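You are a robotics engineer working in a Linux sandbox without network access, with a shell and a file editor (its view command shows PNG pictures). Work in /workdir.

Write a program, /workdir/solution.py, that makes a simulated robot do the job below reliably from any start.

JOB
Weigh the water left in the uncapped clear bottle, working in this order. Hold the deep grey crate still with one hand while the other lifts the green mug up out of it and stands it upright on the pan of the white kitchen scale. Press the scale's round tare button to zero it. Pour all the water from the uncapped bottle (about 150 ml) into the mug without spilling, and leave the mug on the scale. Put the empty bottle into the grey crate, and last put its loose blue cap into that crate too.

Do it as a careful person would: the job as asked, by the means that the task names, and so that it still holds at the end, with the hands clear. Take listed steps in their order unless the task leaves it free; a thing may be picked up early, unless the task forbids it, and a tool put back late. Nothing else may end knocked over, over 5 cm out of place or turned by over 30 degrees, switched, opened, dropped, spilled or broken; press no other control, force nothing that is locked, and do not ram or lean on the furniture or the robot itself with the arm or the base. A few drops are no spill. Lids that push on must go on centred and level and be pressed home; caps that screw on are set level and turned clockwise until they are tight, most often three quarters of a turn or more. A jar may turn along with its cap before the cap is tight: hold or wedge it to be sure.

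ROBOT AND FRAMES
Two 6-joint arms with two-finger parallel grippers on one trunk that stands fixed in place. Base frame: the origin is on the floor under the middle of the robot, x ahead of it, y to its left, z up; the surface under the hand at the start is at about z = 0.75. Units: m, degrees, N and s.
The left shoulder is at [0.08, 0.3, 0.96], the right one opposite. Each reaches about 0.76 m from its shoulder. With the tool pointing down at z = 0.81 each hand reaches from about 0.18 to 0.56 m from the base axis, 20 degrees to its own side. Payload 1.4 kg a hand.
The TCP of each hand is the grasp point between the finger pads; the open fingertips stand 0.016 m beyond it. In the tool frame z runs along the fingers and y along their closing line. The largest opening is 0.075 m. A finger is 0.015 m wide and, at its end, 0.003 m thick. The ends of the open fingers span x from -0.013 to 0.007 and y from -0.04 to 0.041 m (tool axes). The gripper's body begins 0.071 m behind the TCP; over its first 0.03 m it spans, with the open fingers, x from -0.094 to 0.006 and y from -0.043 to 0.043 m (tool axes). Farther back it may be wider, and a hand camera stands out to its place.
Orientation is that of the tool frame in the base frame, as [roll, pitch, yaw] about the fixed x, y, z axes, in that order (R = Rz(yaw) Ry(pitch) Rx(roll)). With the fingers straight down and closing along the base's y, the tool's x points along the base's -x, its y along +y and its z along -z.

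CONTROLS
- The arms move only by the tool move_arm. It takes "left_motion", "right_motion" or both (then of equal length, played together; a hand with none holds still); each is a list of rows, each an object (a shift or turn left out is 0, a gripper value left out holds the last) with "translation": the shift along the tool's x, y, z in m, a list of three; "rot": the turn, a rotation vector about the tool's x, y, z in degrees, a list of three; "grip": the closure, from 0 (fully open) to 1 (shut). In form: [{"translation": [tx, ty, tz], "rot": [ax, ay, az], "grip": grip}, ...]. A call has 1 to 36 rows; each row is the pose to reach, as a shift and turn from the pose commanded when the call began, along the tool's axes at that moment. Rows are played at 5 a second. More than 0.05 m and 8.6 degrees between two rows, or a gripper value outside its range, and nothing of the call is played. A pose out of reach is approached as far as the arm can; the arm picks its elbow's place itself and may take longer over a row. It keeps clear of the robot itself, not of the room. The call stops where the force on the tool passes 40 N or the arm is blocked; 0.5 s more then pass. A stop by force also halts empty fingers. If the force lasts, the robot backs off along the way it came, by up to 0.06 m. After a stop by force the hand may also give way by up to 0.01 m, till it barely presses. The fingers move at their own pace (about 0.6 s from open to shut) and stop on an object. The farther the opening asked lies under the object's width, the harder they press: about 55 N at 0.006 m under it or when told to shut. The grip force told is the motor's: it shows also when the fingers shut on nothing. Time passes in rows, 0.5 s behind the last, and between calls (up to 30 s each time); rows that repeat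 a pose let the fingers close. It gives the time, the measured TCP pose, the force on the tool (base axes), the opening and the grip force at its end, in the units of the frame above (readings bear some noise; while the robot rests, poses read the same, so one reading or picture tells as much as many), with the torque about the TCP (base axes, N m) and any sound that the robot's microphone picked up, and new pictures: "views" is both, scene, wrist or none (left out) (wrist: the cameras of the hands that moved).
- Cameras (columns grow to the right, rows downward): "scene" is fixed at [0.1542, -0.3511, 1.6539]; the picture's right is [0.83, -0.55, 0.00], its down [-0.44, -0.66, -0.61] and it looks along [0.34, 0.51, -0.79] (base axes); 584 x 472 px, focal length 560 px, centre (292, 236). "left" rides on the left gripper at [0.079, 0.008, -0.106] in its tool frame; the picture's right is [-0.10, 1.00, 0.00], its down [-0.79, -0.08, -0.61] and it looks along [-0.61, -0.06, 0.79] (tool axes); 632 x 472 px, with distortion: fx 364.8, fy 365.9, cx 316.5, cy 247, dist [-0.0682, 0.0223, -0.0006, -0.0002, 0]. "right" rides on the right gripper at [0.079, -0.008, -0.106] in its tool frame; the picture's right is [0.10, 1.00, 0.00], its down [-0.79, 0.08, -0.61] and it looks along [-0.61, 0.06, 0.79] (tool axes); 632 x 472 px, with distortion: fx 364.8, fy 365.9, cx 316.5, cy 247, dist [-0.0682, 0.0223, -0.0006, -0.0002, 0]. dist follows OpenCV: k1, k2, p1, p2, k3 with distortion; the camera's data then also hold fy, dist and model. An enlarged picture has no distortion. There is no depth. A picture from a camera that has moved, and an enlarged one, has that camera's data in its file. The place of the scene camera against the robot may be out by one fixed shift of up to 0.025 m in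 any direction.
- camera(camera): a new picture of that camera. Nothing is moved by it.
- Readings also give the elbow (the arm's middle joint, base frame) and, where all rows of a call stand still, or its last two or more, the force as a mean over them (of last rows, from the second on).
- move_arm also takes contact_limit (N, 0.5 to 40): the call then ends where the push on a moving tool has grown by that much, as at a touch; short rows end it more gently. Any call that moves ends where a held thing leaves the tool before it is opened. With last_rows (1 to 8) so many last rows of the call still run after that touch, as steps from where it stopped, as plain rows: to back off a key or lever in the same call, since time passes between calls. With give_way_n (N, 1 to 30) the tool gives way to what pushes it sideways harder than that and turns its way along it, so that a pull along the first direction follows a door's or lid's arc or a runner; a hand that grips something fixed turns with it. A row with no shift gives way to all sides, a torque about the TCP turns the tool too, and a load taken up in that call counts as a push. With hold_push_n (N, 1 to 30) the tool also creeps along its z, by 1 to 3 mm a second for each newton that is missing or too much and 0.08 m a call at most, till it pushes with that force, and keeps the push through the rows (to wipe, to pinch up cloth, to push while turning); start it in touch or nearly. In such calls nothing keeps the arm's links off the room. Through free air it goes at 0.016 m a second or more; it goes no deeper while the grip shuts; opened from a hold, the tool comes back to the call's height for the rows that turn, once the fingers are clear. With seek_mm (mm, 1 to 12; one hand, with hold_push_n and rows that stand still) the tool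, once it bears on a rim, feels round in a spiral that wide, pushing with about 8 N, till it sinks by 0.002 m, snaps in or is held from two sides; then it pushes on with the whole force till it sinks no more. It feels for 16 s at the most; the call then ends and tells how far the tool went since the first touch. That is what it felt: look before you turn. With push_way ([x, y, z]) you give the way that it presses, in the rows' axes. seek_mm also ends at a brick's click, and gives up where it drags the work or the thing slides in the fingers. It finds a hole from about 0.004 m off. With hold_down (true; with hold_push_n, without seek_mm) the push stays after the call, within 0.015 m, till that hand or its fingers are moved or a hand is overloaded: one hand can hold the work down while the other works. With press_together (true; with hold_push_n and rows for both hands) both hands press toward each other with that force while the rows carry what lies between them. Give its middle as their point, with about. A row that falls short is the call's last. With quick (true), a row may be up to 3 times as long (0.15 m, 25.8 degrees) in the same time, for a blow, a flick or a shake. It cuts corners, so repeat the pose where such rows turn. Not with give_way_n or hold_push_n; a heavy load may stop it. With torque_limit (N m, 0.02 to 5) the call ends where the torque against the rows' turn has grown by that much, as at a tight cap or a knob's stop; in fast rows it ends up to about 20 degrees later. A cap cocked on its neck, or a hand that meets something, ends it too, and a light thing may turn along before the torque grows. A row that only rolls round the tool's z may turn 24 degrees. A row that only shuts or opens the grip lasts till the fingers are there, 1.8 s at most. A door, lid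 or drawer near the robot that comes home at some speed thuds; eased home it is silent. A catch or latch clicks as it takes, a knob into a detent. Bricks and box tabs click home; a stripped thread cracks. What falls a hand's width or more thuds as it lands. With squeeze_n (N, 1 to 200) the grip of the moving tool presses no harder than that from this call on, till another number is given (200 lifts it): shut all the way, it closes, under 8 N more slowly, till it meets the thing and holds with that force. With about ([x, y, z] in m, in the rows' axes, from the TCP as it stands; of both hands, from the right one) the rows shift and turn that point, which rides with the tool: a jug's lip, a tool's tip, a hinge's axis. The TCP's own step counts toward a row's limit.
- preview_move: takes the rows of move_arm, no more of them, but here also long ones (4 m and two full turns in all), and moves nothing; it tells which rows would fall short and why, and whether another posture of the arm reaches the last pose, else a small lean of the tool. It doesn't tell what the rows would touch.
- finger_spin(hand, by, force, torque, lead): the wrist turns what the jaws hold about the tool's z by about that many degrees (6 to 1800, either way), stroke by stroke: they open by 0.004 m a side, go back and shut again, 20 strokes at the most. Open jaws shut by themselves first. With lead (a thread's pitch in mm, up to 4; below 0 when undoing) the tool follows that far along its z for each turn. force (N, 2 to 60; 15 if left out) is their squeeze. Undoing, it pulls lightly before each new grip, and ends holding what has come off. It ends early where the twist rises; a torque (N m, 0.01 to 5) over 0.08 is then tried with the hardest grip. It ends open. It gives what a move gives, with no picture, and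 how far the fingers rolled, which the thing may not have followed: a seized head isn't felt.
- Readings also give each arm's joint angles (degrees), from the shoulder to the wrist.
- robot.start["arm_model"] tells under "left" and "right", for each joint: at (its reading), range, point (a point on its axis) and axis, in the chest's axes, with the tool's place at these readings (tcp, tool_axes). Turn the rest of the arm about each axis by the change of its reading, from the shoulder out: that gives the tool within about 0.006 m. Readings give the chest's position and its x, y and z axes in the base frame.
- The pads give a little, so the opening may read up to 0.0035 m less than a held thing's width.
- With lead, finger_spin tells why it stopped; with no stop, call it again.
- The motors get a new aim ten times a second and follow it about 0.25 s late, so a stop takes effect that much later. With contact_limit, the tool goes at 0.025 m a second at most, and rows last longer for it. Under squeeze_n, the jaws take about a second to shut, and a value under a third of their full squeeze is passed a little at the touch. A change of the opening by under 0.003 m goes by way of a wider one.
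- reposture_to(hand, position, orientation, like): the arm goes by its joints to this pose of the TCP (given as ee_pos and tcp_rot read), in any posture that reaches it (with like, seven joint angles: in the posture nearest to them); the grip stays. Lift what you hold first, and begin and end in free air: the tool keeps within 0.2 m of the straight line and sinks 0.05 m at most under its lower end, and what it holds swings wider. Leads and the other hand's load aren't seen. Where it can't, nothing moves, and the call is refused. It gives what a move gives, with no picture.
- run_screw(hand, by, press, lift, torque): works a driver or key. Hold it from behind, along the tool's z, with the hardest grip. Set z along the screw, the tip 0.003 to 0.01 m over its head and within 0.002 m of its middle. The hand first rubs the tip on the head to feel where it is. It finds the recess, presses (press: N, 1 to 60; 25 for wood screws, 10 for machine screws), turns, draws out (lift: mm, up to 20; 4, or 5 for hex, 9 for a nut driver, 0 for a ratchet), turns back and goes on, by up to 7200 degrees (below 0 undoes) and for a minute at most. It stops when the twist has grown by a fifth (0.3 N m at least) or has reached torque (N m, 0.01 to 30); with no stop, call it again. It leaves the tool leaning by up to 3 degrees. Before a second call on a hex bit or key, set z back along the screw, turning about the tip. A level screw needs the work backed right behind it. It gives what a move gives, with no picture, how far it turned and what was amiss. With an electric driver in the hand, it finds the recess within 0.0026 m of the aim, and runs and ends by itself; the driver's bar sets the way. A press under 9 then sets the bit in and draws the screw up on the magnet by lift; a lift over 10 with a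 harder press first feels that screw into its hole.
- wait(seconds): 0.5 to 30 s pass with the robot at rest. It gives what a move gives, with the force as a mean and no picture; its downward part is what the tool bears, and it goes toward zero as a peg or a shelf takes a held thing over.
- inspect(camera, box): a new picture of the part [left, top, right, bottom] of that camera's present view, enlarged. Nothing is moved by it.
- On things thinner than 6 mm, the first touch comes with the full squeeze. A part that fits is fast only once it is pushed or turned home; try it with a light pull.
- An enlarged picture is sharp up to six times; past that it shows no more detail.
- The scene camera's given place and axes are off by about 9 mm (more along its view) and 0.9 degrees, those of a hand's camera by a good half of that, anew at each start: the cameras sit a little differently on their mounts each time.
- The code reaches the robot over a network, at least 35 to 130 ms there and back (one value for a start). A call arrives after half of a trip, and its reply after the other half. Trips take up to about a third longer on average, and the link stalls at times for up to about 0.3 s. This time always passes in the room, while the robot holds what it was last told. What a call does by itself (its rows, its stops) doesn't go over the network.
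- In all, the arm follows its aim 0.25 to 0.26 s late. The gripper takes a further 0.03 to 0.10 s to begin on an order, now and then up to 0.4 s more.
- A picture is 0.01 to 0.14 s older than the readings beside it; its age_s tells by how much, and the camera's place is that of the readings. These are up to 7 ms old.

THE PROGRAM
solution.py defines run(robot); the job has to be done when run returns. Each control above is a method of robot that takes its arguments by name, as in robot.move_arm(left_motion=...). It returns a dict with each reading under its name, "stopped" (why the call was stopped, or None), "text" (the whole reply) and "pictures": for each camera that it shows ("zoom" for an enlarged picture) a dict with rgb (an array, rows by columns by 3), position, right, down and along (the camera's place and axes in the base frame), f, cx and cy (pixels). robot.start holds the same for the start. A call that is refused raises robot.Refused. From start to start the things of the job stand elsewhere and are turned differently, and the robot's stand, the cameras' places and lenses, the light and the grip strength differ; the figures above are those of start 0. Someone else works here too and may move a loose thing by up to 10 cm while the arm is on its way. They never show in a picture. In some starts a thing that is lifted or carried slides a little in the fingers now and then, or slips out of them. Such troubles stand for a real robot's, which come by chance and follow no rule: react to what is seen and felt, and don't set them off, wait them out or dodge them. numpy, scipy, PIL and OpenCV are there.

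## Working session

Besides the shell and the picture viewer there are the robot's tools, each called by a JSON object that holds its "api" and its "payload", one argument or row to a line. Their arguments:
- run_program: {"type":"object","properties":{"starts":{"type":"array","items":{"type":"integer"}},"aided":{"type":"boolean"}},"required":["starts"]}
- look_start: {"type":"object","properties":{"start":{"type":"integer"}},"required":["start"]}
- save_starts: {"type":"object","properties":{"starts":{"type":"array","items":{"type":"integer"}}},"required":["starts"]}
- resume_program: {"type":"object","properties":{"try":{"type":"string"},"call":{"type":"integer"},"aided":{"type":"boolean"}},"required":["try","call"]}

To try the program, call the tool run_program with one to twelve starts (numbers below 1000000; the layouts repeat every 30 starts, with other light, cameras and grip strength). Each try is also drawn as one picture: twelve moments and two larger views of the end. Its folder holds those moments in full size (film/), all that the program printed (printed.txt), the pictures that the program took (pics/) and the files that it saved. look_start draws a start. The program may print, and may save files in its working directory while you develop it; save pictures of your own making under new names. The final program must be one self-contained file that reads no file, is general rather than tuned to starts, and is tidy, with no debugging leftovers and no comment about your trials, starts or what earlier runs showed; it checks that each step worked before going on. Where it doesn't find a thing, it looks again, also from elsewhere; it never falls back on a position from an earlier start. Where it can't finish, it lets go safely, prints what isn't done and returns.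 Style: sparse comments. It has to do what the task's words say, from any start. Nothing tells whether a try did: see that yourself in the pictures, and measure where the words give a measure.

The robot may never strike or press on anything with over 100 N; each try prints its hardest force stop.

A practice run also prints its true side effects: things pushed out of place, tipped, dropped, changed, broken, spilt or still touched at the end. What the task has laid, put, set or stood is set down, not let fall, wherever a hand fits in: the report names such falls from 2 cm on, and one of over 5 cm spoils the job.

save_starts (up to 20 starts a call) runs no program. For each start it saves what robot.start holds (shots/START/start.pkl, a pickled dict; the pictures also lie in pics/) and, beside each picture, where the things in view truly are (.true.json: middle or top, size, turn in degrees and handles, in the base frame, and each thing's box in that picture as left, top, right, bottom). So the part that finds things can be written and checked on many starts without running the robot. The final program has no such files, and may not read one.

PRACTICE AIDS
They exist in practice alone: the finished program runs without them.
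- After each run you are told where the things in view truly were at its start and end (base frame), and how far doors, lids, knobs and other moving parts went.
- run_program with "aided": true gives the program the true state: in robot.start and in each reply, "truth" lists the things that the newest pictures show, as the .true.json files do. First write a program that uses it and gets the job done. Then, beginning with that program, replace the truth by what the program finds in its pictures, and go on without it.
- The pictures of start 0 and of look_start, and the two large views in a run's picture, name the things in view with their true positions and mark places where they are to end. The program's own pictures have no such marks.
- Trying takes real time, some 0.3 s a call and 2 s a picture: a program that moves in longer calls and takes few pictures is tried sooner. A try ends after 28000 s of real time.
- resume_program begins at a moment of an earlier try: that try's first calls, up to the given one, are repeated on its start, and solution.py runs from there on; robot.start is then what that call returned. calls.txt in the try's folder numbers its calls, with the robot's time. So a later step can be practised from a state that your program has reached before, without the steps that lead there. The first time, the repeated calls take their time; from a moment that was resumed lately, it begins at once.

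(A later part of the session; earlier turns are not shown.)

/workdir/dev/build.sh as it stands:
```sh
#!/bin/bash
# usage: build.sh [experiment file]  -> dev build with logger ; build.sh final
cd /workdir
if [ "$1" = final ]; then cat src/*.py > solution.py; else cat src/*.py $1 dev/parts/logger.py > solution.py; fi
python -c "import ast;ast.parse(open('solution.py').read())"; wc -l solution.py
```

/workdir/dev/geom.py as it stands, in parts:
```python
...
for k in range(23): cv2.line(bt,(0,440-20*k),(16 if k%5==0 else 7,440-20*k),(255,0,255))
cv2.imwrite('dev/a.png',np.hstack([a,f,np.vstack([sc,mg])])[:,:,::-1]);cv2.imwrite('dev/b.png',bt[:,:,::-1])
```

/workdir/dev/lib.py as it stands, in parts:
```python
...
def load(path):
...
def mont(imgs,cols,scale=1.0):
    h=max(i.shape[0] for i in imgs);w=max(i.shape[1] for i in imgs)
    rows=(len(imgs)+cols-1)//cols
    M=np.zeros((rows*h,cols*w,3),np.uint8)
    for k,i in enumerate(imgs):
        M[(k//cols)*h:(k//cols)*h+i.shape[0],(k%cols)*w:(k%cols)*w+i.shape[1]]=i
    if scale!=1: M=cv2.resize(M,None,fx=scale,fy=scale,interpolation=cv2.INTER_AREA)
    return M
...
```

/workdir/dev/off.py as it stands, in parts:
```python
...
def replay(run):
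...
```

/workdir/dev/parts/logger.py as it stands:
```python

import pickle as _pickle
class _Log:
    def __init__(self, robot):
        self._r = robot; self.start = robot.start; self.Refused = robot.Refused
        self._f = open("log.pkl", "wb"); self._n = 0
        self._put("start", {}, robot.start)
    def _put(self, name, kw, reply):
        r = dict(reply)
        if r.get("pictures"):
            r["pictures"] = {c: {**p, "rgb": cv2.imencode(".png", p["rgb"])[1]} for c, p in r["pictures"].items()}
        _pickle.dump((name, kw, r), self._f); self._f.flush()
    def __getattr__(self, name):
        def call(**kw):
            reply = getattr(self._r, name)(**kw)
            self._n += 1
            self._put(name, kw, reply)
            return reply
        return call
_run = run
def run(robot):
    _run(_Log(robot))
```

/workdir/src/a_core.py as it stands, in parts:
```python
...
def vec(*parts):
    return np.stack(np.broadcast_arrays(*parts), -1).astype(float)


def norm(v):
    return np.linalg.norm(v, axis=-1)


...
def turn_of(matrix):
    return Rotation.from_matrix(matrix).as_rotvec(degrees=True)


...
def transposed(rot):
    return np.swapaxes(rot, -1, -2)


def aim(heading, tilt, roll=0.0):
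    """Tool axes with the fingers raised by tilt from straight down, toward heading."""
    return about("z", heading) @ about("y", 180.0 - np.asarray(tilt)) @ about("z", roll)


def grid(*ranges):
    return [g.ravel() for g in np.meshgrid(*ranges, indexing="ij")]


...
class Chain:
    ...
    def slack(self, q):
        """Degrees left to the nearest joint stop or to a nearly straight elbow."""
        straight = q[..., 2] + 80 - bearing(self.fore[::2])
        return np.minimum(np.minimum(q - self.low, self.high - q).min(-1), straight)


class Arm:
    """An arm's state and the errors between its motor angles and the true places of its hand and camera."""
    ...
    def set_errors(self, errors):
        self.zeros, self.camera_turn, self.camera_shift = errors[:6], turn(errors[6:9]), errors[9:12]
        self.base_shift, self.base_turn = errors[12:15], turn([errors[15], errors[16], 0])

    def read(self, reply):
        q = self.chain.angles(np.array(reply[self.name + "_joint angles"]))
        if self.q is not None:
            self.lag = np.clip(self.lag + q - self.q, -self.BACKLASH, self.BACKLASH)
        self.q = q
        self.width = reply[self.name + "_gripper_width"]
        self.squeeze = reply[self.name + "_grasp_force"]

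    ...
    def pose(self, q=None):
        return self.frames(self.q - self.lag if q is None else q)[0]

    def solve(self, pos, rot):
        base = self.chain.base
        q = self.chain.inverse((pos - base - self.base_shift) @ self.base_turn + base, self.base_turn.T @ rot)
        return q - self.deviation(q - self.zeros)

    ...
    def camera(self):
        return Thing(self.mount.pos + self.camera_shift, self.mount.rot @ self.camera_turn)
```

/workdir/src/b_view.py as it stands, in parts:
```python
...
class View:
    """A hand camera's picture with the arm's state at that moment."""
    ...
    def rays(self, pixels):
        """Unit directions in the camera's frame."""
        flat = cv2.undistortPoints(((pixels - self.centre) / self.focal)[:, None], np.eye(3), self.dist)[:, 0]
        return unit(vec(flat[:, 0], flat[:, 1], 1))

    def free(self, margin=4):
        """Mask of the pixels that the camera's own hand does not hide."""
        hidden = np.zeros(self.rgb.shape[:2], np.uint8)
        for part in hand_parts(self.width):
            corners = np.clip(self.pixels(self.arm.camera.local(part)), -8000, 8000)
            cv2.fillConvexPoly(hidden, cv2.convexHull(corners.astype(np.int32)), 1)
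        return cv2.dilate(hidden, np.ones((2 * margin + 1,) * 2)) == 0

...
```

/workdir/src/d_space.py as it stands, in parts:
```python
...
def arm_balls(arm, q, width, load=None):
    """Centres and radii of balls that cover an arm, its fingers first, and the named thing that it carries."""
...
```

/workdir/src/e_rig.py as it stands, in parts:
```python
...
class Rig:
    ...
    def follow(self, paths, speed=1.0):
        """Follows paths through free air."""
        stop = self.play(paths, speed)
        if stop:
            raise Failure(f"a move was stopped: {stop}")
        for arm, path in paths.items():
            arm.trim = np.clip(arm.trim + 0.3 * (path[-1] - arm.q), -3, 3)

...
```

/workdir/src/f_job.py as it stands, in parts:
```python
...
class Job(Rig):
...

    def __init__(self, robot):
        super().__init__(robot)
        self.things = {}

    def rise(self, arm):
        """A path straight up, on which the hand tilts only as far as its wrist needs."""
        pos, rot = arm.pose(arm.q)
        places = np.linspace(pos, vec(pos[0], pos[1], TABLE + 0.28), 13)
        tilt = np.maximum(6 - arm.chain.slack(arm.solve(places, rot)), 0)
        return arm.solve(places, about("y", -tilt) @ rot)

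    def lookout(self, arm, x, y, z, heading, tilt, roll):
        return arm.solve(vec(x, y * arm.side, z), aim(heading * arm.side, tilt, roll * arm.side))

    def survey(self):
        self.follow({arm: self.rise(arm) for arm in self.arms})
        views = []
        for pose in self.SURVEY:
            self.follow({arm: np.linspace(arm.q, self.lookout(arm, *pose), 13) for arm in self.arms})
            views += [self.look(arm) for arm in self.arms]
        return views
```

{"api": "run_program", "payload": {
  "starts": [0,3,5,6,7,8,10,12,15,17,18,19],
  "aided": true
}}

```text
start 0: the program ran to its end; ended at 40 s after 33 calls; force stops 0; side effects: none; picture: runs/005_start0/film.png
truly, at the start (base frame, m): spare crate middle [0.51, 0.28, 0.835], turned 0.0 degrees; mug middle [0.462, 0.25, 0.809], turned 180.0 degrees; kitchen scale pan top [0.498, -0.01, 0.768], turned -90.0 degrees; kitchen scale tare button middle [0.394, -0.065, 0.769], slid to -0.0 (shut 0.0, open 0.002); water bottle middle [0.4, -0.154, 0.856], turned 150.0 degrees; lid middle [0.61, -0.13, 0.756], turned -90.0 degrees; kitchen scale middle [0.48, -0.01, 0.759], turned -90.0 degrees
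truly, at the end (base frame, m): spare crate middle [0.51, 0.28, 0.835], turned 0.0 degrees; mug middle [0.462, 0.25, 0.809], turned 180.0 degrees; kitchen scale pan top [0.498, -0.01, 0.768], turned -90.0 degrees; kitchen scale tare button middle [0.394, -0.065, 0.769], slid to -0.0 (shut 0.0, open 0.002); water bottle middle [0.4, -0.154, 0.856], turned 150.0 degrees; lid middle [0.61, -0.13, 0.756], turned -90.0 degrees; kitchen scale middle [0.48, -0.01, 0.759], turned -90.0 degrees
truly, parts that move: kitchen scale tare button slides from 0 (shut) to 2 (open) mm: -0 at the start, -0 to -0 on the way, -0 at the end
[ 0.3 -0.3 -0. ] [ 0.3 -0.3 -0. ] 0.0 [ 0.02 -0.11 -0.   -0.07 -0.05  0.1 ]
[0.4 0.  0.2] [0.4 0.  0.2] 0.0 [ 0.01 -0.03 -0.14  0.12 -0.03  0.02]

start 3: the program ran to its end; ended at 51 s after 40 calls; force stops 0; side effects: none; picture: runs/005_start3/film.png
truly, at the start (base frame, m): spare crate middle [0.51, 0.23, 0.835], turned 0.0 degrees; mug middle [0.462, 0.2, 0.809], turned 180.0 degrees; kitchen scale pan top [0.498, -0.06, 0.768], turned -90.0 degrees; kitchen scale tare button middle [0.394, -0.115, 0.769], slid to -0.0 (shut 0.0, open 0.002); water bottle middle [0.468, -0.207, 0.856], turned 140.0 degrees; spare crate top [0.51, 0.23, 0.762], turned 0.0 degrees; lid middle [0.61, -0.18, 0.756], turned -90.0 degrees; kitchen scale middle [0.48, -0.06, 0.759], turned -90.0 degrees
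truly, at the end (base frame, m): spare crate middle [0.51, 0.23, 0.835], turned 0.0 degrees; mug middle [0.462, 0.2, 0.809], turned 180.0 degrees; kitchen scale pan top [0.498, -0.06, 0.768], turned -90.0 degrees; kitchen scale tare button middle [0.394, -0.115, 0.769], slid to -0.0 (shut 0.0, open 0.002); water bottle middle [0.468, -0.207, 0.856], turned 140.0 degrees; spare crate top [0.51, 0.23, 0.762], turned 0.0 degrees; lid middle [0.61, -0.18, 0.756], turned -90.0 degrees; kitchen scale middle [0.48, -0.06, 0.759], turned -90.0 degrees
truly, parts that move: kitchen scale tare button slides from 0 (shut) to 2 (open) mm: -0 at the start, -0 to -0 on the way, -0 at the end
[-1.1 -1.2  0.5] [ 0.5 -0.  -0.6] 2.5 [-0.02 -0.   -0.01 -0.04  0.02 -0.08]
[-2.  -0.7 -2.3] [-0.1 -0.6 -0.4] 6.1 [-0.08 -0.16 -0.12  0.03  0.15 -0.01]

start 5: the program ran to its end; ended at 43 s after 34 calls; force stops 0; side effects: none; picture: runs/005_start5/film.png
truly, at the start (base frame, m): spare crate middle [0.467, 0.279, 0.835], turned 0.0 degrees; mug middle [0.414, 0.25, 0.809], turned 180.0 degrees; kitchen scale pan top [0.448, -0.01, 0.768], turned -90.0 degrees; kitchen scale tare button middle [0.344, -0.065, 0.769], slid to -0.0 (shut 0.0, open 0.002); water bottle middle [0.488, -0.169, 0.856], turned 32.0 degrees; spare crate top [0.467, 0.279, 0.762], turned 0.0 degrees; lid middle [0.56, -0.13, 0.756], turned -90.0 degrees; kitchen scale middle [0.43, -0.01, 0.759], turned -90.0 degrees
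truly, at the end (base frame, m): spare crate middle [0.467, 0.279, 0.835], turned 0.0 degrees; mug middle [0.414, 0.25, 0.809], turned 180.0 degrees; kitchen scale pan top [0.448, -0.01, 0.768], turned -90.0 degrees; kitchen scale tare button middle [0.344, -0.065, 0.769], slid to -0.0 (shut 0.0, open 0.002); water bottle middle [0.488, -0.169, 0.856], turned 32.0 degrees; spare crate top [0.467, 0.279, 0.762], turned 0.0 degrees; lid middle [0.56, -0.13, 0.756], turned -90.0 degrees; kitchen scale middle [0.43, -0.01, 0.759], turned -90.0 degrees
truly, parts that move: kitchen scale tare button slides from 0 (shut) to 2 (open) mm: -0 at the start, -0 to -0 on the way, -0 at the end
[ 1.4  0.2 -0.2] [-1.   0.2  0.5] 1.2 [ 0.01 -0.18  0.03  0.04 -0.    0.18]
[-1.1  0.1  0.3] [-1.1  0.1  0.3] 0.0 [ 0.04 -0.08 -0.09  0.1  -0.04  0.13]

start 6: the program ran to its end; ended at 44 s after 34 calls; force stops 0; side effects: none; picture: runs/005_start6/film.png
truly, at the start (base frame, m): spare crate middle [0.51, 0.18, 0.835], turned 0.0 degrees; mug middle [0.462, 0.15, 0.809], turned 180.0 degrees; kitchen scale pan top [0.498, -0.11, 0.768], turned -90.0 degrees; kitchen scale tare button middle [0.394, -0.165, 0.769], slid to -0.0 (shut 0.0, open 0.002); water bottle middle [0.472, -0.259, 0.856], turned 123.0 degrees; spare crate top [0.51, 0.18, 0.762], turned 0.0 degrees; lid middle [0.61, -0.23, 0.756], turned -90.0 degrees; kitchen scale middle [0.48, -0.11, 0.759], turned -90.0 degrees
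truly, at the end (base frame, m): spare crate middle [0.51, 0.18, 0.835], turned 0.0 degrees; mug middle [0.462, 0.15, 0.809], turned 180.0 degrees; kitchen scale pan top [0.498, -0.11, 0.768], turned -90.0 degrees; kitchen scale tare button middle [0.394, -0.165, 0.769], slid to -0.0 (shut 0.0, open 0.002); water bottle middle [0.472, -0.259, 0.856], turned 123.0 degrees; spare crate top [0.51, 0.18, 0.762], turned 0.0 degrees; lid middle [0.61, -0.23, 0.756], turned -90.0 degrees; kitchen scale middle [0.48, -0.11, 0.759], turned -90.0 degrees
truly, parts that move: kitchen scale tare button slides from 0 (shut) to 2 (open) mm: -0 at the start, -0 to -0 on the way, -0 at the end
[-0.5  0.6  0.9] [-0.5  0.6  0.9] 0.0 [-0.01  0.22 -0.24  0.03 -0.04 -0.05]
[ 1.  -0.3 -1.7] [ 0.7 -0.2  0.3] 1.3 [-0.02 -0.05 -0.25  0.22  0.03 -0.03]

start 7: the program ran to its end; ended at 42 s after 35 calls; force stops 0; side effects: none; picture: runs/005_start7/film.png
truly, at the start (base frame, m): spare crate middle [0.51, 0.23, 0.835], turned 0.0 degrees; mug middle [0.462, 0.2, 0.809], turned 180.0 degrees; kitchen scale pan top [0.498, -0.06, 0.768], turned -90.0 degrees; kitchen scale tare button middle [0.394, -0.115, 0.769], slid to -0.0 (shut 0.0, open 0.002); water bottle middle [0.538, -0.226, 0.856], turned 164.0 degrees; spare crate top [0.51, 0.23, 0.762], turned 0.0 degrees; lid middle [0.61, -0.18, 0.756], turned -90.0 degrees; kitchen scale middle [0.48, -0.06, 0.759], turned -90.0 degrees
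truly, at the end (base frame, m): spare crate middle [0.51, 0.23, 0.835], turned 0.0 degrees; mug middle [0.462, 0.2, 0.809], turned 180.0 degrees; kitchen scale pan top [0.498, -0.06, 0.768], turned -90.0 degrees; kitchen scale tare button middle [0.394, -0.115, 0.769], slid to -0.0 (shut 0.0, open 0.002); water bottle middle [0.538, -0.226, 0.856], turned 164.0 degrees; spare crate top [0.51, 0.23, 0.762], turned 0.0 degrees; lid middle [0.61, -0.18, 0.756], turned -90.0 degrees; kitchen scale middle [0.48, -0.06, 0.759], turned -90.0 degrees
truly, parts that move: kitchen scale tare button slides from 0 (shut) to 2 (open) mm: -0 at the start, -0 to -0 on the way, -0 at the end
[ 0.1 -0.4  0.2] [ 0.1 -0.4  0.2] 0.0 [-0.01 -0.13  0.17 -0.15  0.07  0.01]
[-0.9  1.7  0.6] [ 0.8 -0.1  0.7] 2.4 [-0.09  0.3  -0.41  0.09  0.13 -0.04]

start 8: the program ran to its end; ended at 46 s after 37 calls; force stops 0; side effects: none; picture: runs/005_start8/film.png
truly, at the start (base frame, m): spare crate middle [0.466, 0.229, 0.835], turned -1.0 degrees; mug middle [0.414, 0.2, 0.809], turned 180.0 degrees; kitchen scale pan top [0.448, -0.06, 0.768], turned -90.0 degrees; kitchen scale tare button middle [0.344, -0.115, 0.769], slid to -0.0 (shut 0.0, open 0.002); water bottle middle [0.317, -0.203, 0.856], turned -51.0 degrees; spare crate top [0.466, 0.229, 0.762], turned -1.0 degrees; lid middle [0.56, -0.18, 0.756], turned -90.0 degrees; kitchen scale middle [0.43, -0.06, 0.759], turned -90.0 degrees
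truly, at the end (base frame, m): spare crate middle [0.466, 0.229, 0.835], turned -1.0 degrees; mug middle [0.414, 0.2, 0.809], turned 180.0 degrees; kitchen scale pan top [0.448, -0.06, 0.768], turned -90.0 degrees; kitchen scale tare button middle [0.344, -0.115, 0.769], slid to -0.0 (shut 0.0, open 0.002); water bottle middle [0.317, -0.203, 0.856], turned -51.0 degrees; spare crate top [0.466, 0.229, 0.762], turned -1.0 degrees; lid middle [0.56, -0.18, 0.756], turned -90.0 degrees; kitchen scale middle [0.43, -0.06, 0.759], turned -90.0 degrees
truly, parts that move: kitchen scale tare button slides from 0 (shut) to 2 (open) mm: -0 at the start, -0 to -0 on the way, -0 at the end
[0.4 0.  0.7] [0.4 0.  0.7] 0.0 [-0.06 -0.01  0.01 -0.    0.01 -0.11]
[-0.4  1.9  0.7] [0.2 0.1 0.9] 4.8 [-0.16 -0.23  0.13  0.01 -0.   -0.19]

start 10: the program ran to its end; ended at 45 s after 37 calls; force stops 0; side effects: none; picture: runs/005_start10/film.png
truly, at the start (base frame, m): spare crate middle [0.56, 0.28, 0.835], turned 0.0 degrees; mug middle [0.512, 0.25, 0.809], turned 180.0 degrees; kitchen scale pan top [0.548, -0.01, 0.768], turned -90.0 degrees; kitchen scale tare button middle [0.444, -0.065, 0.769], slid to -0.0 (shut 0.0, open 0.002); water bottle middle [0.49, -0.17, 0.856], turned 156.0 degrees; spare crate top [0.56, 0.28, 0.762], turned 0.0 degrees; lid middle [0.66, -0.13, 0.756], turned -90.0 degrees; kitchen scale middle [0.53, -0.01, 0.759], turned -90.0 degrees
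truly, at the end (base frame, m): spare crate middle [0.56, 0.28, 0.835], turned 0.0 degrees; mug middle [0.512, 0.25, 0.809], turned 180.0 degrees; kitchen scale pan top [0.548, -0.01, 0.768], turned -90.0 degrees; kitchen scale tare button middle [0.444, -0.065, 0.769], slid to -0.0 (shut 0.0, open 0.002); water bottle middle [0.49, -0.17, 0.856], turned 156.0 degrees; spare crate top [0.56, 0.28, 0.762], turned 0.0 degrees; lid middle [0.66, -0.13, 0.756], turned -90.0 degrees; kitchen scale middle [0.53, -0.01, 0.759], turned -90.0 degrees
truly, parts that move: kitchen scale tare button slides from 0 (shut) to 2 (open) mm: -0 at the start, -0 to -0 on the way, -0 at the end
[ 0.1 -0.2  0.2] [ 0.1 -0.2  0.2] 0.0 [ 0.02 -0.12  0.11 -0.19 -0.01  0.05]
[-1.4 -0.7 -0.1] [ 0.3 -0.5 -0.4] 4.7 [ 0.04 -0.2   0.22 -0.33  0.13 -0.  ]

start 12: the program ran to its end; ended at 39 s after 33 calls; force stops 0; side effects: none; picture: runs/005_start12/film.png
truly, at the start (base frame, m): spare crate middle [0.46, 0.18, 0.835], turned 0.0 degrees; mug middle [0.412, 0.15, 0.809], turned 180.0 degrees; kitchen scale pan top [0.448, -0.11, 0.768], turned -90.0 degrees; kitchen scale tare button middle [0.344, -0.165, 0.769], slid to -0.0 (shut 0.0, open 0.002); water bottle middle [0.351, -0.27, 0.856], turned -91.0 degrees; spare crate top [0.46, 0.18, 0.762], turned 0.0 degrees; lid middle [0.56, -0.23, 0.756], turned -90.0 degrees; kitchen scale middle [0.43, -0.11, 0.759], turned -90.0 degrees
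truly, at the end (base frame, m): spare crate middle [0.46, 0.18, 0.835], turned 0.0 degrees; mug middle [0.412, 0.15, 0.809], turned 180.0 degrees; kitchen scale pan top [0.448, -0.11, 0.768], turned -90.0 degrees; kitchen scale tare button middle [0.344, -0.165, 0.769], slid to -0.0 (shut 0.0, open 0.002); water bottle middle [0.351, -0.27, 0.856], turned -91.0 degrees; lid middle [0.56, -0.23, 0.756], turned -90.0 degrees; kitchen scale middle [0.43, -0.11, 0.759], turned -90.0 degrees
truly, parts that move: kitchen scale tare button slides from 0 (shut) to 2 (open) mm: -0 at the start, -0 to -0 on the way, -0 at the end
[-0.6 -0.2  0.7] [-0.6 -0.2  0.7] 0.0 [-0.03 -0.32  0.34 -0.19  0.03 -0.02]
[-0.  -0.2  1.2] [-0.  -0.2  1.2] 0.0 [-0.04 -0.24  0.28 -0.12  0.05 -0.01]

start 15: the program ran to its end; ended at 51 s after 39 calls; force stops 0; side effects: none; picture: runs/005_start15/film.png
truly, at the start (base frame, m): spare crate middle [0.51, 0.23, 0.835], turned 0.0 degrees; mug middle [0.462, 0.2, 0.809], turned 180.0 degrees; kitchen scale pan top [0.498, -0.06, 0.768], turned -90.0 degrees; kitchen scale tare button middle [0.394, -0.115, 0.769], slid to -0.0 (shut 0.0, open 0.002); water bottle middle [0.398, -0.237, 0.856], turned -163.0 degrees; spare crate top [0.51, 0.23, 0.762], turned 0.0 degrees; lid middle [0.61, -0.18, 0.756], turned -90.0 degrees; kitchen scale middle [0.48, -0.06, 0.759], turned -90.0 degrees
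truly, at the end (base frame, m): spare crate middle [0.51, 0.23, 0.835], turned 0.0 degrees; mug middle [0.462, 0.2, 0.809], turned 180.0 degrees; kitchen scale pan top [0.498, -0.06, 0.768], turned -90.0 degrees; kitchen scale tare button middle [0.394, -0.115, 0.769], slid to -0.0 (shut 0.0, open 0.002); water bottle middle [0.398, -0.237, 0.856], turned -163.0 degrees; spare crate top [0.51, 0.23, 0.762], turned 0.0 degrees; lid middle [0.61, -0.18, 0.756], turned -90.0 degrees; kitchen scale middle [0.48, -0.06, 0.759], turned -90.0 degrees
truly, parts that move: kitchen scale tare button slides from 0 (shut) to 2 (open) mm: -0 at the start, -0 to -0 on the way, -0 at the end
[-0.1  0.2 -1.3] [-0.4 -0.8  0.7] 6.1 [-0.09  0.04 -0.42  0.15 -0.04 -0.05]
[-0.5  0.5  0.9] [-0.  -0.1  0.1] 1.3 [-0.23  0.24 -0.49  0.13  0.25 -0.24]

start 17: the program ran to its end; ended at 49 s after 39 calls; force stops 0; side effects: none; picture: runs/005_start17/film.png
truly, at the start (base frame, m): spare crate middle [0.56, 0.18, 0.835], turned 0.0 degrees; mug middle [0.512, 0.15, 0.809], turned 180.0 degrees; kitchen scale pan top [0.548, -0.11, 0.768], turned -90.0 degrees; water bottle middle [0.427, -0.251, 0.856], turned -87.0 degrees; lid middle [0.66, -0.23, 0.756], turned -90.0 degrees; kitchen scale middle [0.53, -0.11, 0.759], turned -90.0 degrees
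truly, at the end (base frame, m): spare crate middle [0.56, 0.18, 0.835], turned 0.0 degrees; mug middle [0.512, 0.15, 0.809], turned 180.0 degrees; kitchen scale pan top [0.548, -0.11, 0.768], turned -90.0 degrees; water bottle middle [0.427, -0.251, 0.856], turned -87.0 degrees; spare crate top [0.56, 0.18, 0.762], turned 0.0 degrees; lid middle [0.66, -0.23, 0.756], turned -90.0 degrees; kitchen scale middle [0.53, -0.11, 0.759], turned -90.0 degrees
truly, parts that move: kitchen scale tare button slides from 0 (shut) to 2 (open) mm: -0 at the start, -0 to -0 on the way, -0 at the end
[ 0.2 -0.9 -1. ] [-0.8 -0.  -0.2] 4.9 [ 0.01 -0.01 -0.26  0.19  0.14 -0.07]
[ 1.8 -0.1  2.1] [0.  0.6 0.4] 2.4 [-0.05 -0.15 -0.11  0.27  0.12 -0.04]

start 18: the program ran to its end; ended at 40 s after 33 calls; force stops 0; side effects: none; picture: runs/005_start18/film.png
truly, at the start (base frame, m): spare crate middle [0.466, 0.229, 0.835], turned -1.0 degrees; mug middle [0.414, 0.2, 0.809], turned 180.0 degrees; kitchen scale pan top [0.448, -0.06, 0.768], turned -90.0 degrees; kitchen scale tare button middle [0.344, -0.115, 0.769], slid to -0.0 (shut 0.0, open 0.002); water bottle middle [0.362, -0.209, 0.856], turned -62.0 degrees; spare crate top [0.466, 0.229, 0.762], turned -1.0 degrees; lid middle [0.56, -0.18, 0.756], turned -90.0 degrees; kitchen scale middle [0.43, -0.06, 0.759], turned -90.0 degrees
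truly, at the end (base frame, m): spare crate middle [0.466, 0.229, 0.835], turned -1.0 degrees; mug middle [0.414, 0.2, 0.809], turned 180.0 degrees; kitchen scale pan top [0.448, -0.06, 0.768], turned -90.0 degrees; kitchen scale tare button middle [0.344, -0.115, 0.769], slid to -0.0 (shut 0.0, open 0.002); water bottle middle [0.362, -0.209, 0.856], turned -62.0 degrees; spare crate top [0.466, 0.229, 0.762], turned -1.0 degrees; lid middle [0.56, -0.18, 0.756], turned -90.0 degrees; kitchen scale middle [0.43, -0.06, 0.759], turned -90.0 degrees
truly, parts that move: kitchen scale tare button slides from 0 (shut) to 2 (open) mm: -0 at the start, -0 to -0 on the way, -0 at the end
[ 0.5 -0.5  0.5] [ 0.5 -0.5  0.5] 0.0 [-0.05 -0.11  0.02  0.05 -0.06  0.11]
[-0.3  0.5 -0.1] [-0.3  0.5 -0.1] 0.0 [-0.08 -0.11  0.03  0.01 -0.01  0.06]

start 19: the program ran to its end; ended at 39 s after 33 calls; force stops 0; side effects: none; picture: runs/005_start19/film.png
truly, at the start (base frame, m): spare crate middle [0.51, 0.23, 0.835], turned 0.0 degrees; mug middle [0.462, 0.2, 0.809], turned 180.0 degrees; kitchen scale pan top [0.498, -0.06, 0.768], turned -90.0 degrees; kitchen scale tare button middle [0.394, -0.115, 0.769], slid to -0.0 (shut 0.0, open 0.002); water bottle middle [0.455, -0.216, 0.856], turned -161.0 degrees; spare crate top [0.51, 0.23, 0.762], turned 0.0 degrees; lid middle [0.61, -0.18, 0.756], turned -90.0 degrees; kitchen scale middle [0.48, -0.06, 0.759], turned -90.0 degrees
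truly, at the end (base frame, m): spare crate middle [0.51, 0.23, 0.835], turned 0.0 degrees; mug middle [0.462, 0.2, 0.809], turned 180.0 degrees; kitchen scale tare button middle [0.394, -0.115, 0.769], slid to -0.0 (shut 0.0, open 0.002); water bottle middle [0.455, -0.216, 0.856], turned -161.0 degrees; spare crate top [0.51, 0.23, 0.762], turned 0.0 degrees; lid middle [0.61, -0.18, 0.756], turned -90.0 degrees; kitchen scale middle [0.48, -0.06, 0.759], turned -90.0 degrees
truly, parts that move: kitchen scale tare button slides from 0 (shut) to 2 (open) mm: -0 at the start, -0 to -0 on the way, -0 at the end
[ 0.3  0.  -1.1] [ 0.3  0.  -1.1] 0.0 [-0.05 -0.   -0.08  0.12 -0.02  0.06]
[ 0.2 -0.3  0.1] [ 0.2 -0.3  0.1] 0.0 [-0.03  0.03 -0.15  0.21 -0.02 -0.02]
```

```bash
cd /workdir && cat > dev/t6.py <<'EOF'
from dev.off import *
L,arms,V=replay(sys.argv[1]);V=[v for v in V if v.i>0]
ims=[]
for v in sorted(V,key=lambda v:v.arm.name):
    im=v.rgb.copy();c=cv2.findContours(v.free().astype(np.uint8),cv2.RETR_LIST,1)[0];cv2.drawContours(im,c,-1,(255,0,255),1)
    ims.append(lab(im[:400],v.i))
cv2.imwrite('dev/a.png',mont(ims,4,0.75))
EOF
python dev/t6.py runs/005_start8
```

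```text
(no output)
```

View /workdir/dev/a.png

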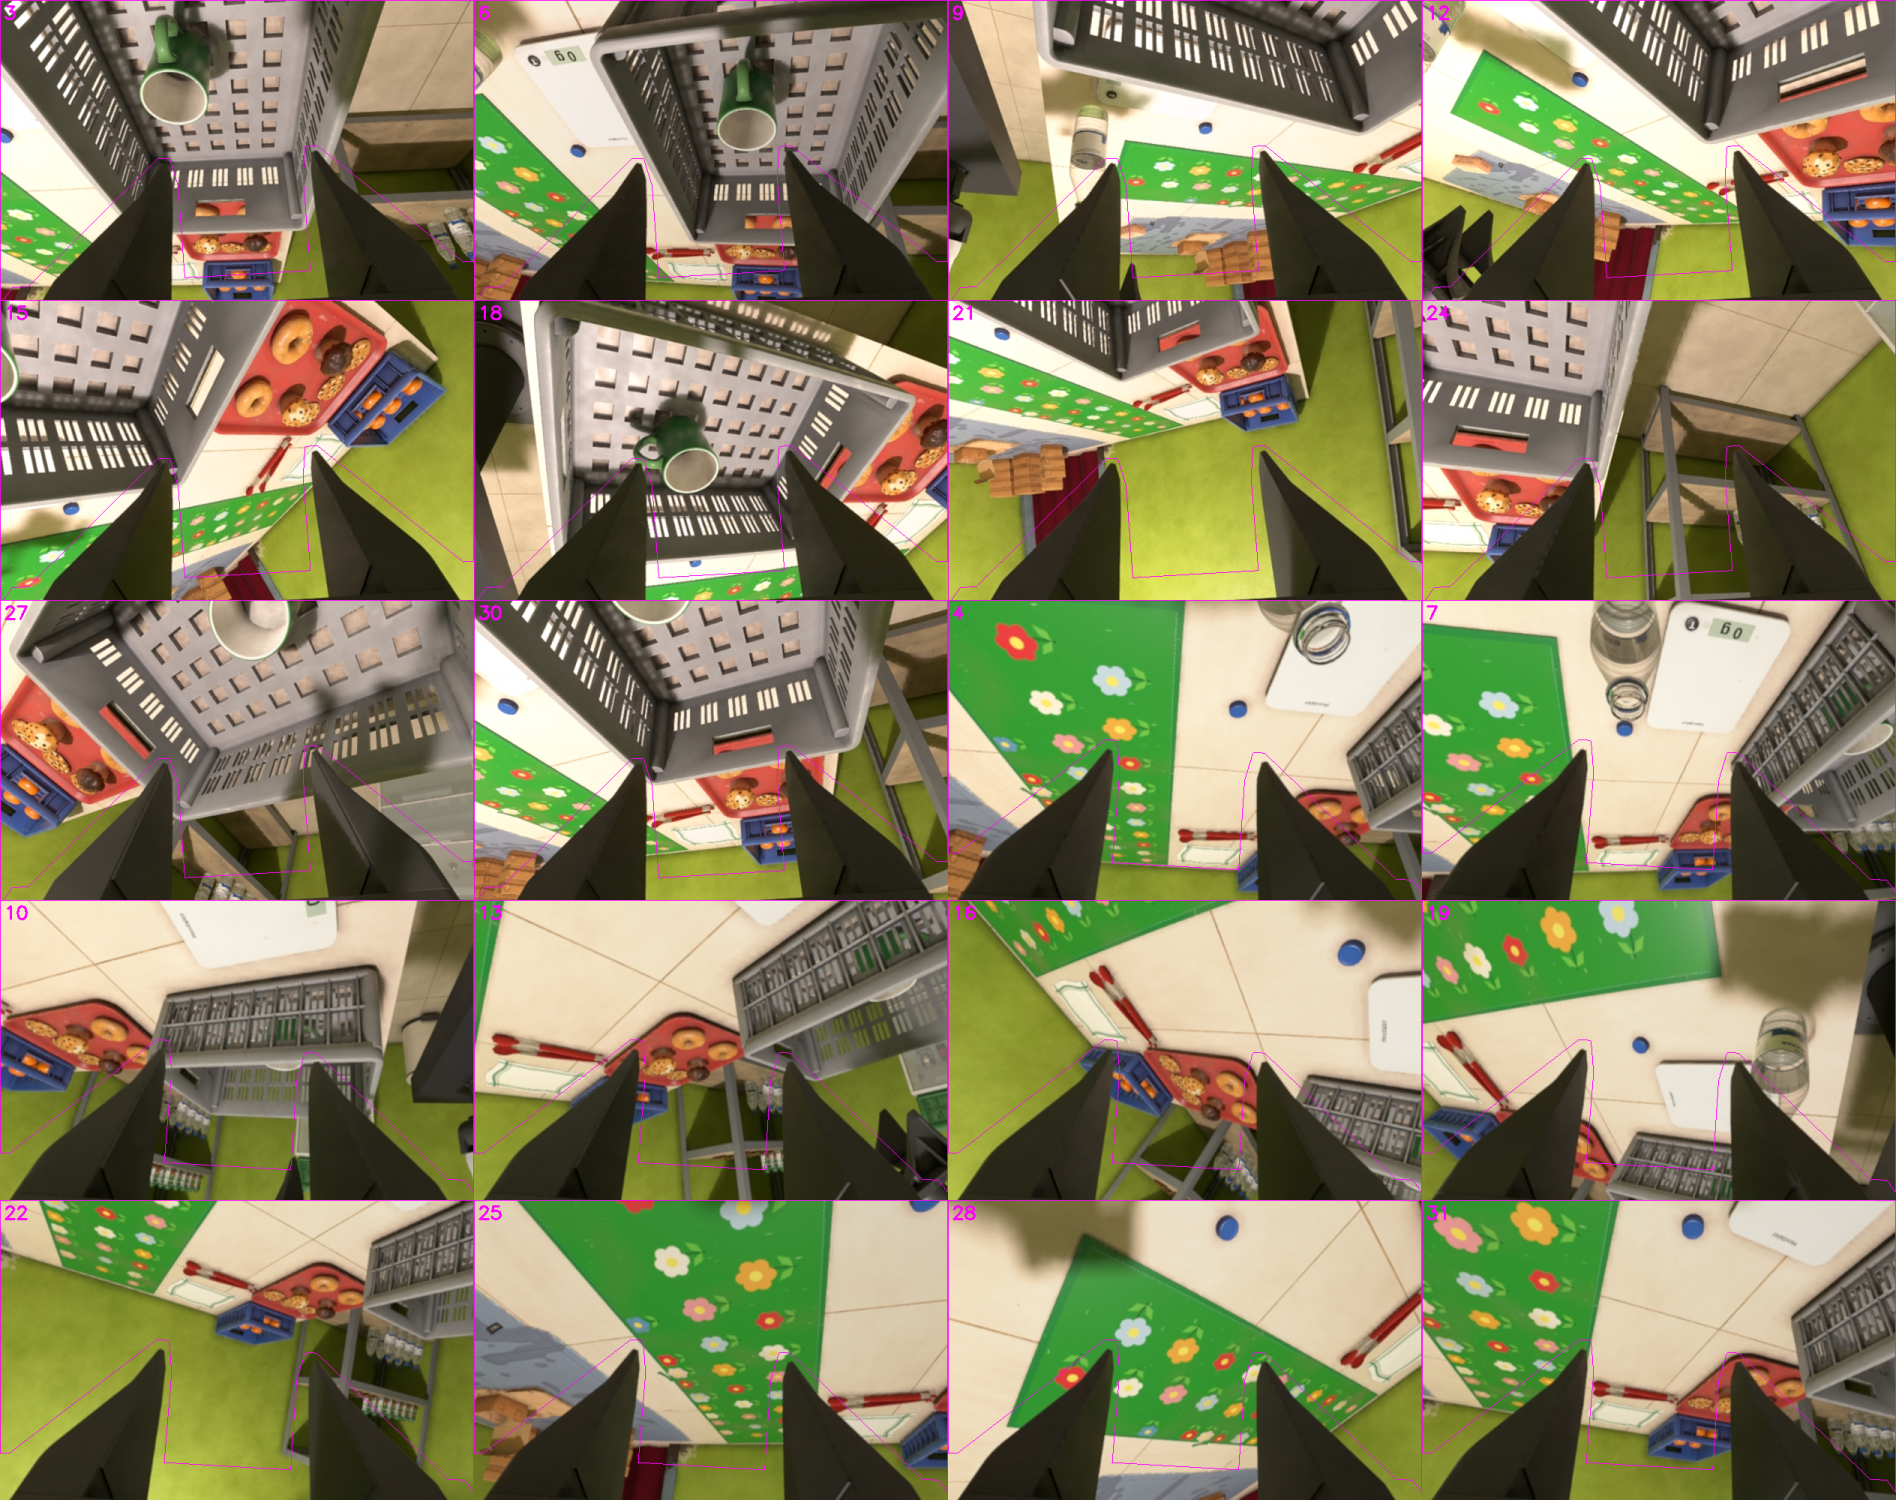

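```bash
cd /workdir && cat > dev/design.py <<'EOF'
from dev.off import *
s=pickle.load(open('shots/0/start.pkl','rb'))
a=Arm('left',s);rng=np.random.default_rng(int(sys.argv[1]))
N=60000
P=np.c_[rng.integers(20,58,N)/100,rng.integers(4,46,N)/100,rng.integers(103,125,N)/100,rng.integers(-20,12,N)*5,rng.integers(0,10,N)*5,rng.integers(-16,17,N)*5]
q=a.solve(P[:,:3],aim(P[:,3],P[:,4],P[:,5]));ok=a.chain.slack(q)>6;P,q=P[ok],q[ok]
c,R=arm_balls(a,q,.075);ok=((c[:,:27,2]-R[:27]).min(1)>1.012)&((norm(c[...,:2])-R).min(1)>0.13)&((c[...,1]-R).min(1)>-0.01);P,q=P[ok],q[ok]
v=View(s['pictures']['left'],a);px=vec(*grid(np.arange(20,632,60),np.arange(10,220,30)));rays=v.rays(px)
def cams(q):
    p,r=a.pose(q);return p+r@a.camera.pos,r@a.camera.rot
p,r=cams(q);d=np.einsum('nij,kj->nki',r,rays);hit=p[:,None]+d*((.77-p[:,2])[:,None]/np.minimum(d[...,2],-.01))[...,None]
cov=((hit[...,0]>.25)&(hit[...,0]<.8)&(hit[...,1]>-.3)&(hit[...,1]<.42)).mean(1)
ok=cov>.72;P,q,cov=P[ok],q[ok],cov[ok];print(len(P))
W=np.array([a.solve(vec(*w[:3]),aim(*w[3:])) for w in[(.48,.2,.84,-35,45),(.5,-.03,.85,-40,45),(.45,.2,.84,-15,72),(.4,.11,.77,-25,20),(.6,.18,.76,-10,30),(.3,-.08,.9,-90,60)]])
def jac(f):
    a.set_errors(np.zeros(17));p0,r0=f();J=[]
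    for k in range(17):
        e=np.zeros(17);e[k]=a.SPREAD[k]*.01;a.set_errors(e);p,r=f();J.append(np.c_[(p-p0)*1000,turn_of(r@transposed(r0))]*100)
    a.set_errors(np.zeros(17));J=np.stack(J,-1)
    G=np.zeros((len(p0),6,4));G[:,0,0]=G[:,1,1]=1;G[:,0,2]=-p0[:,1]*17.45;G[:,1,2]=p0[:,0]*17.45;G[:,5,2]=1
    return J,G,p0
J,G,p0=jac(lambda:cams(q));G[:,:3,3]=p0-[.5,.1,.75];J=np.concatenate([J,G*100],-1)/np.array([.6,.6,.6,.08,.08,.08])[:,None];I=transposed(J)@J
Jw,Gw,_=jac(lambda:a.pose(W));Jw=np.concatenate([Jw,Gw*100],-1)[:,:3].reshape(-1,21);M=Jw.T@Jw/len(W)
I0=np.diag(np.r_[np.ones(9),np.ones(3)*30,np.ones(5),np.ones(4)*.01])
def val(S): return np.sqrt(np.trace(np.linalg.solve(S,np.broadcast_to(M,S.shape)),axis1=-2,axis2=-1))
n=int(sys.argv[2]);sel=list(rng.integers(0,len(P),n))
for it in range(4*n):
    sel.pop(0);S=I0+I[sel].sum(0);x=val(S+I)
    near=np.min([norm(q-q[k]) for k in sel],0);x[near<35]=99;sel.append(x.argmin())
print('rms mm',val(I0+I[sel].sum(0)))
for k in sorted(sel,key=lambda k:P[k,1]): print(tuple(P[k].round(2).tolist()),np.round(q[k]),round(cov[k],2))
old=np.array([a.solve(vec(*w[:3]),aim(*w[3:])) for w in Job.SURVEY]);J,G,p0=jac(lambda:cams(old));G[:,:3,3]=p0-[.5,.1,.75];J=np.concatenate([J,G*100],-1)/np.array([.6,.6,.6,.08,.08,.08])[:,None];print('old',val(I0+(transposed(J)@J).sum(0)))
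EOF
python dev/design.py 0 10; python dev/design.py 1 12
```

```text
592
rms mm 1.3341625092653508
(0.39, 0.07, 1.03, -10.0, 30.0, -5.0) [-37.  12.  -9.  59.  13. -29.] 0.87
(0.32, 0.1, 1.03, 30.0, 30.0, 0.0) [-45.   7.  -5.  79.  29. -73.] 0.81
(0.2, 0.14, 1.1, -40.0, 35.0, -40.0) [-42. -31.  14.  72.   1. -41.] 0.73
(0.41, 0.15, 1.05, -50.0, 30.0, 80.0) [-24.  -2.   7.  58. -13. 103.] 0.77
(0.25, 0.16, 1.12, -30.0, 30.0, -5.0) [-37. -17.  -3.  79.   3. -11.] 0.73
(0.37, 0.2, 1.05, 35.0, 25.0, 75.0) [-31.  11. -12.  79.  23.  12.] 0.74
(0.48, 0.21, 1.05, -35.0, 25.0, -80.0) [ -3.  23. -26.  71. -13. -50.] 0.74
(0.21, 0.26, 1.06, -15.0, 30.0, -20.0) [ -7. -39.  23.  76.  -4. -13.] 0.73
(0.22, 0.27, 1.05, -35.0, 35.0, -45.0) [ 16. -36.  27.  76. -27.   1.] 0.73
(0.41, 0.36, 1.03, -55.0, 35.0, 0.0) [ 19.  11.  -8.  76. -33.  71.] 0.75
old 2.0407566627677065
545
rms mm 1.3156313400984798
(0.35, 0.08, 1.03, -10.0, 30.0, -5.0) [-40.   4.   0.  58.  15. -32.] 0.88
(0.39, 0.09, 1.04, -65.0, 15.0, 55.0) [-36.  17. -19.  78.  -7.  83.] 0.77
(0.4, 0.14, 1.05, 5.0, 25.0, 75.0) [-36.  13. -14.  70.  16.  37.] 0.74
(0.32, 0.14, 1.05, -70.0, 30.0, -80.0) [-15.  -2.   5.  68. -24. -29.] 0.75
(0.35, 0.15, 1.03, 40.0, 25.0, 0.0) [-32.   8.  -7.  80.  24. -71.] 0.74
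(0.23, 0.16, 1.09, -20.0, 30.0, -35.0) [-37. -26.  11.  75.   8. -50.] 0.77
(0.23, 0.21, 1.04, -20.0, 35.0, -10.0) [-28. -38.  30.  63.   5. -17.] 0.81
(0.38, 0.23, 1.03, -45.0, 40.0, 0.0) [ -4.  -9.  16.  50. -25.  34.] 0.73
(0.22, 0.24, 1.07, -35.0, 35.0, -35.0) [ -1. -37.  22.  74. -19.  -6.] 0.74
(0.25, 0.24, 1.1, -10.0, 30.0, 15.0) [-24. -26.   8.  78.   7.   3.] 0.75
(0.46, 0.26, 1.06, -60.0, 35.0, -80.0) [  9.  26. -31.  79. -32. -16.] 0.74
(0.43, 0.37, 1.04, -50.0, 35.0, -10.0) [ 20.  16. -17.  76. -33.  56.] 0.73
old 2.0407566627677065
```

```bash
cd /workdir && python - <<'EOF'
s=open('src/f_job.py').read()
a=s.index('    SURVEY');b=s.index('    def __init__')
s=s[:a]+'''    SURVEY = [(0.41, 0.36, 1.04, -55, 33, 0), (0.34, 0.28, 1.04, 0, 15, 0), (0.23, 0.27, 1.05, -35, 27, -45),
              (0.22, 0.24, 1.04, -15, 18, -10), (0.48, 0.21, 1.06, -35, 25, -75), (0.37, 0.20, 1.05, 35, 25, 75),
              (0.41, 0.15, 1.05, -50, 28, 75), (0.25, 0.16, 1.12, -30, 30, -5), (0.32, 0.11, 1.04, 30, 28, 0),
              (0.37, 0.08, 1.04, -15, 25, -5)]

'''+s[b:]
s=s.replace('''        for pose in self.SURVEY:
            self.follow({arm: np.linspace(arm.q, self.lookout(arm, *pose), 13) for arm in self.arms})
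''','''        for poses in zip(self.SURVEY[::-1], self.SURVEY):
            self.follow({arm: np.linspace(arm.q, self.lookout(arm, *pose), 13) for arm, pose in zip(self.arms, poses)})
''')
open('src/f_job.py','w').write(s)
EOF
cat > dev/t4.py <<'EOF'
from dev.off import *
class Rb: pass
for n in(0,6,15):
    rb=Rb();rb.start=pickle.load(open(f'shots/{n}/start.pkl','rb'));j=Job(rb)
    q=[j.rise(a)[-1] for a in j.arms]
    for k,poses in enumerate(zip(j.SURVEY[::-1],j.SURVEY)):
        P=[np.linspace(q0,j.lookout(a,*p),13) for a,p,q0 in zip(j.arms,poses,q)];q=[p[-1] for p in P]
        B=[arm_balls(a,p,.075) for a,p in zip(j.arms,P)]
        d=(norm(B[0][0][:,:,None]-B[1][0][:,None])-B[0][1][:,None]-B[1][1]).min()
        if n==0 or k==0: print(n,k,[round((c[:,:27,2]-r[:27]).min(),3) for c,r in B],[round(a.chain.slack(p).min(),1) for a,p in zip(j.arms,P)],round(d,3),[round((norm(c[...,:2])-r).min(),3) for c,r in B])
EOF
python dev/t4.py
cat > dev/parts/exp4.py <<'EOF'

def run(robot):
    j = Job(robot)
    j.survey()
EOF
dev/build.sh dev/parts/exp4.py; rm -rf runs/005_*
```

```text
0 0 [np.float64(1.013), np.float64(1.011)] [np.float64(10.0), np.float64(9.2)] 0.29 [np.float64(0.227), np.float64(0.256)]
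0 1 [np.float64(1.022), np.float64(1.019)] [np.float64(7.3), np.float64(9.2)] 0.249 [np.float64(0.182), np.float64(0.253)]
0 2 [np.float64(1.024), np.float64(1.022)] [np.float64(7.3), np.float64(10.7)] 0.249 [np.float64(0.168), np.float64(0.232)]
0 3 [np.float64(1.017), np.float64(1.02)] [np.float64(8.6), np.float64(9.8)] 0.257 [np.float64(0.227), np.float64(0.232)]
0 4 [np.float64(1.014), np.float64(1.022)] [np.float64(9.0), np.float64(9.8)] 0.227 [np.float64(0.235), np.float64(0.244)]
0 5 [np.float64(1.016), np.float64(1.016)] [np.float64(9.0), np.float64(9.1)] 0.227 [np.float64(0.235), np.float64(0.235)]
0 6 [np.float64(1.022), np.float64(1.014)] [np.float64(9.8), np.float64(9.1)] 0.227 [np.float64(0.244), np.float64(0.235)]
0 7 [np.float64(1.02), np.float64(1.017)] [np.float64(9.8), np.float64(8.6)] 0.257 [np.float64(0.232), np.float64(0.227)]
0 8 [np.float64(1.022), np.float64(1.024)] [np.float64(10.7), np.float64(7.3)] 0.249 [np.float64(0.232), np.float64(0.168)]
0 9 [np.float64(1.019), np.float64(1.022)] [np.float64(9.2), np.float64(7.3)] 0.249 [np.float64(0.253), np.float64(0.182)]
6 0 [np.float64(1.013), np.float64(1.011)] [np.float64(10.0), np.float64(5.5)] 0.29 [np.float64(0.227), np.float64(0.255)]
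15 0 [np.float64(1.013), np.float64(1.013)] [np.float64(10.0), np.float64(9.2)] 0.29 [np.float64(0.227), np.float64(0.256)]
681 solution.py
```

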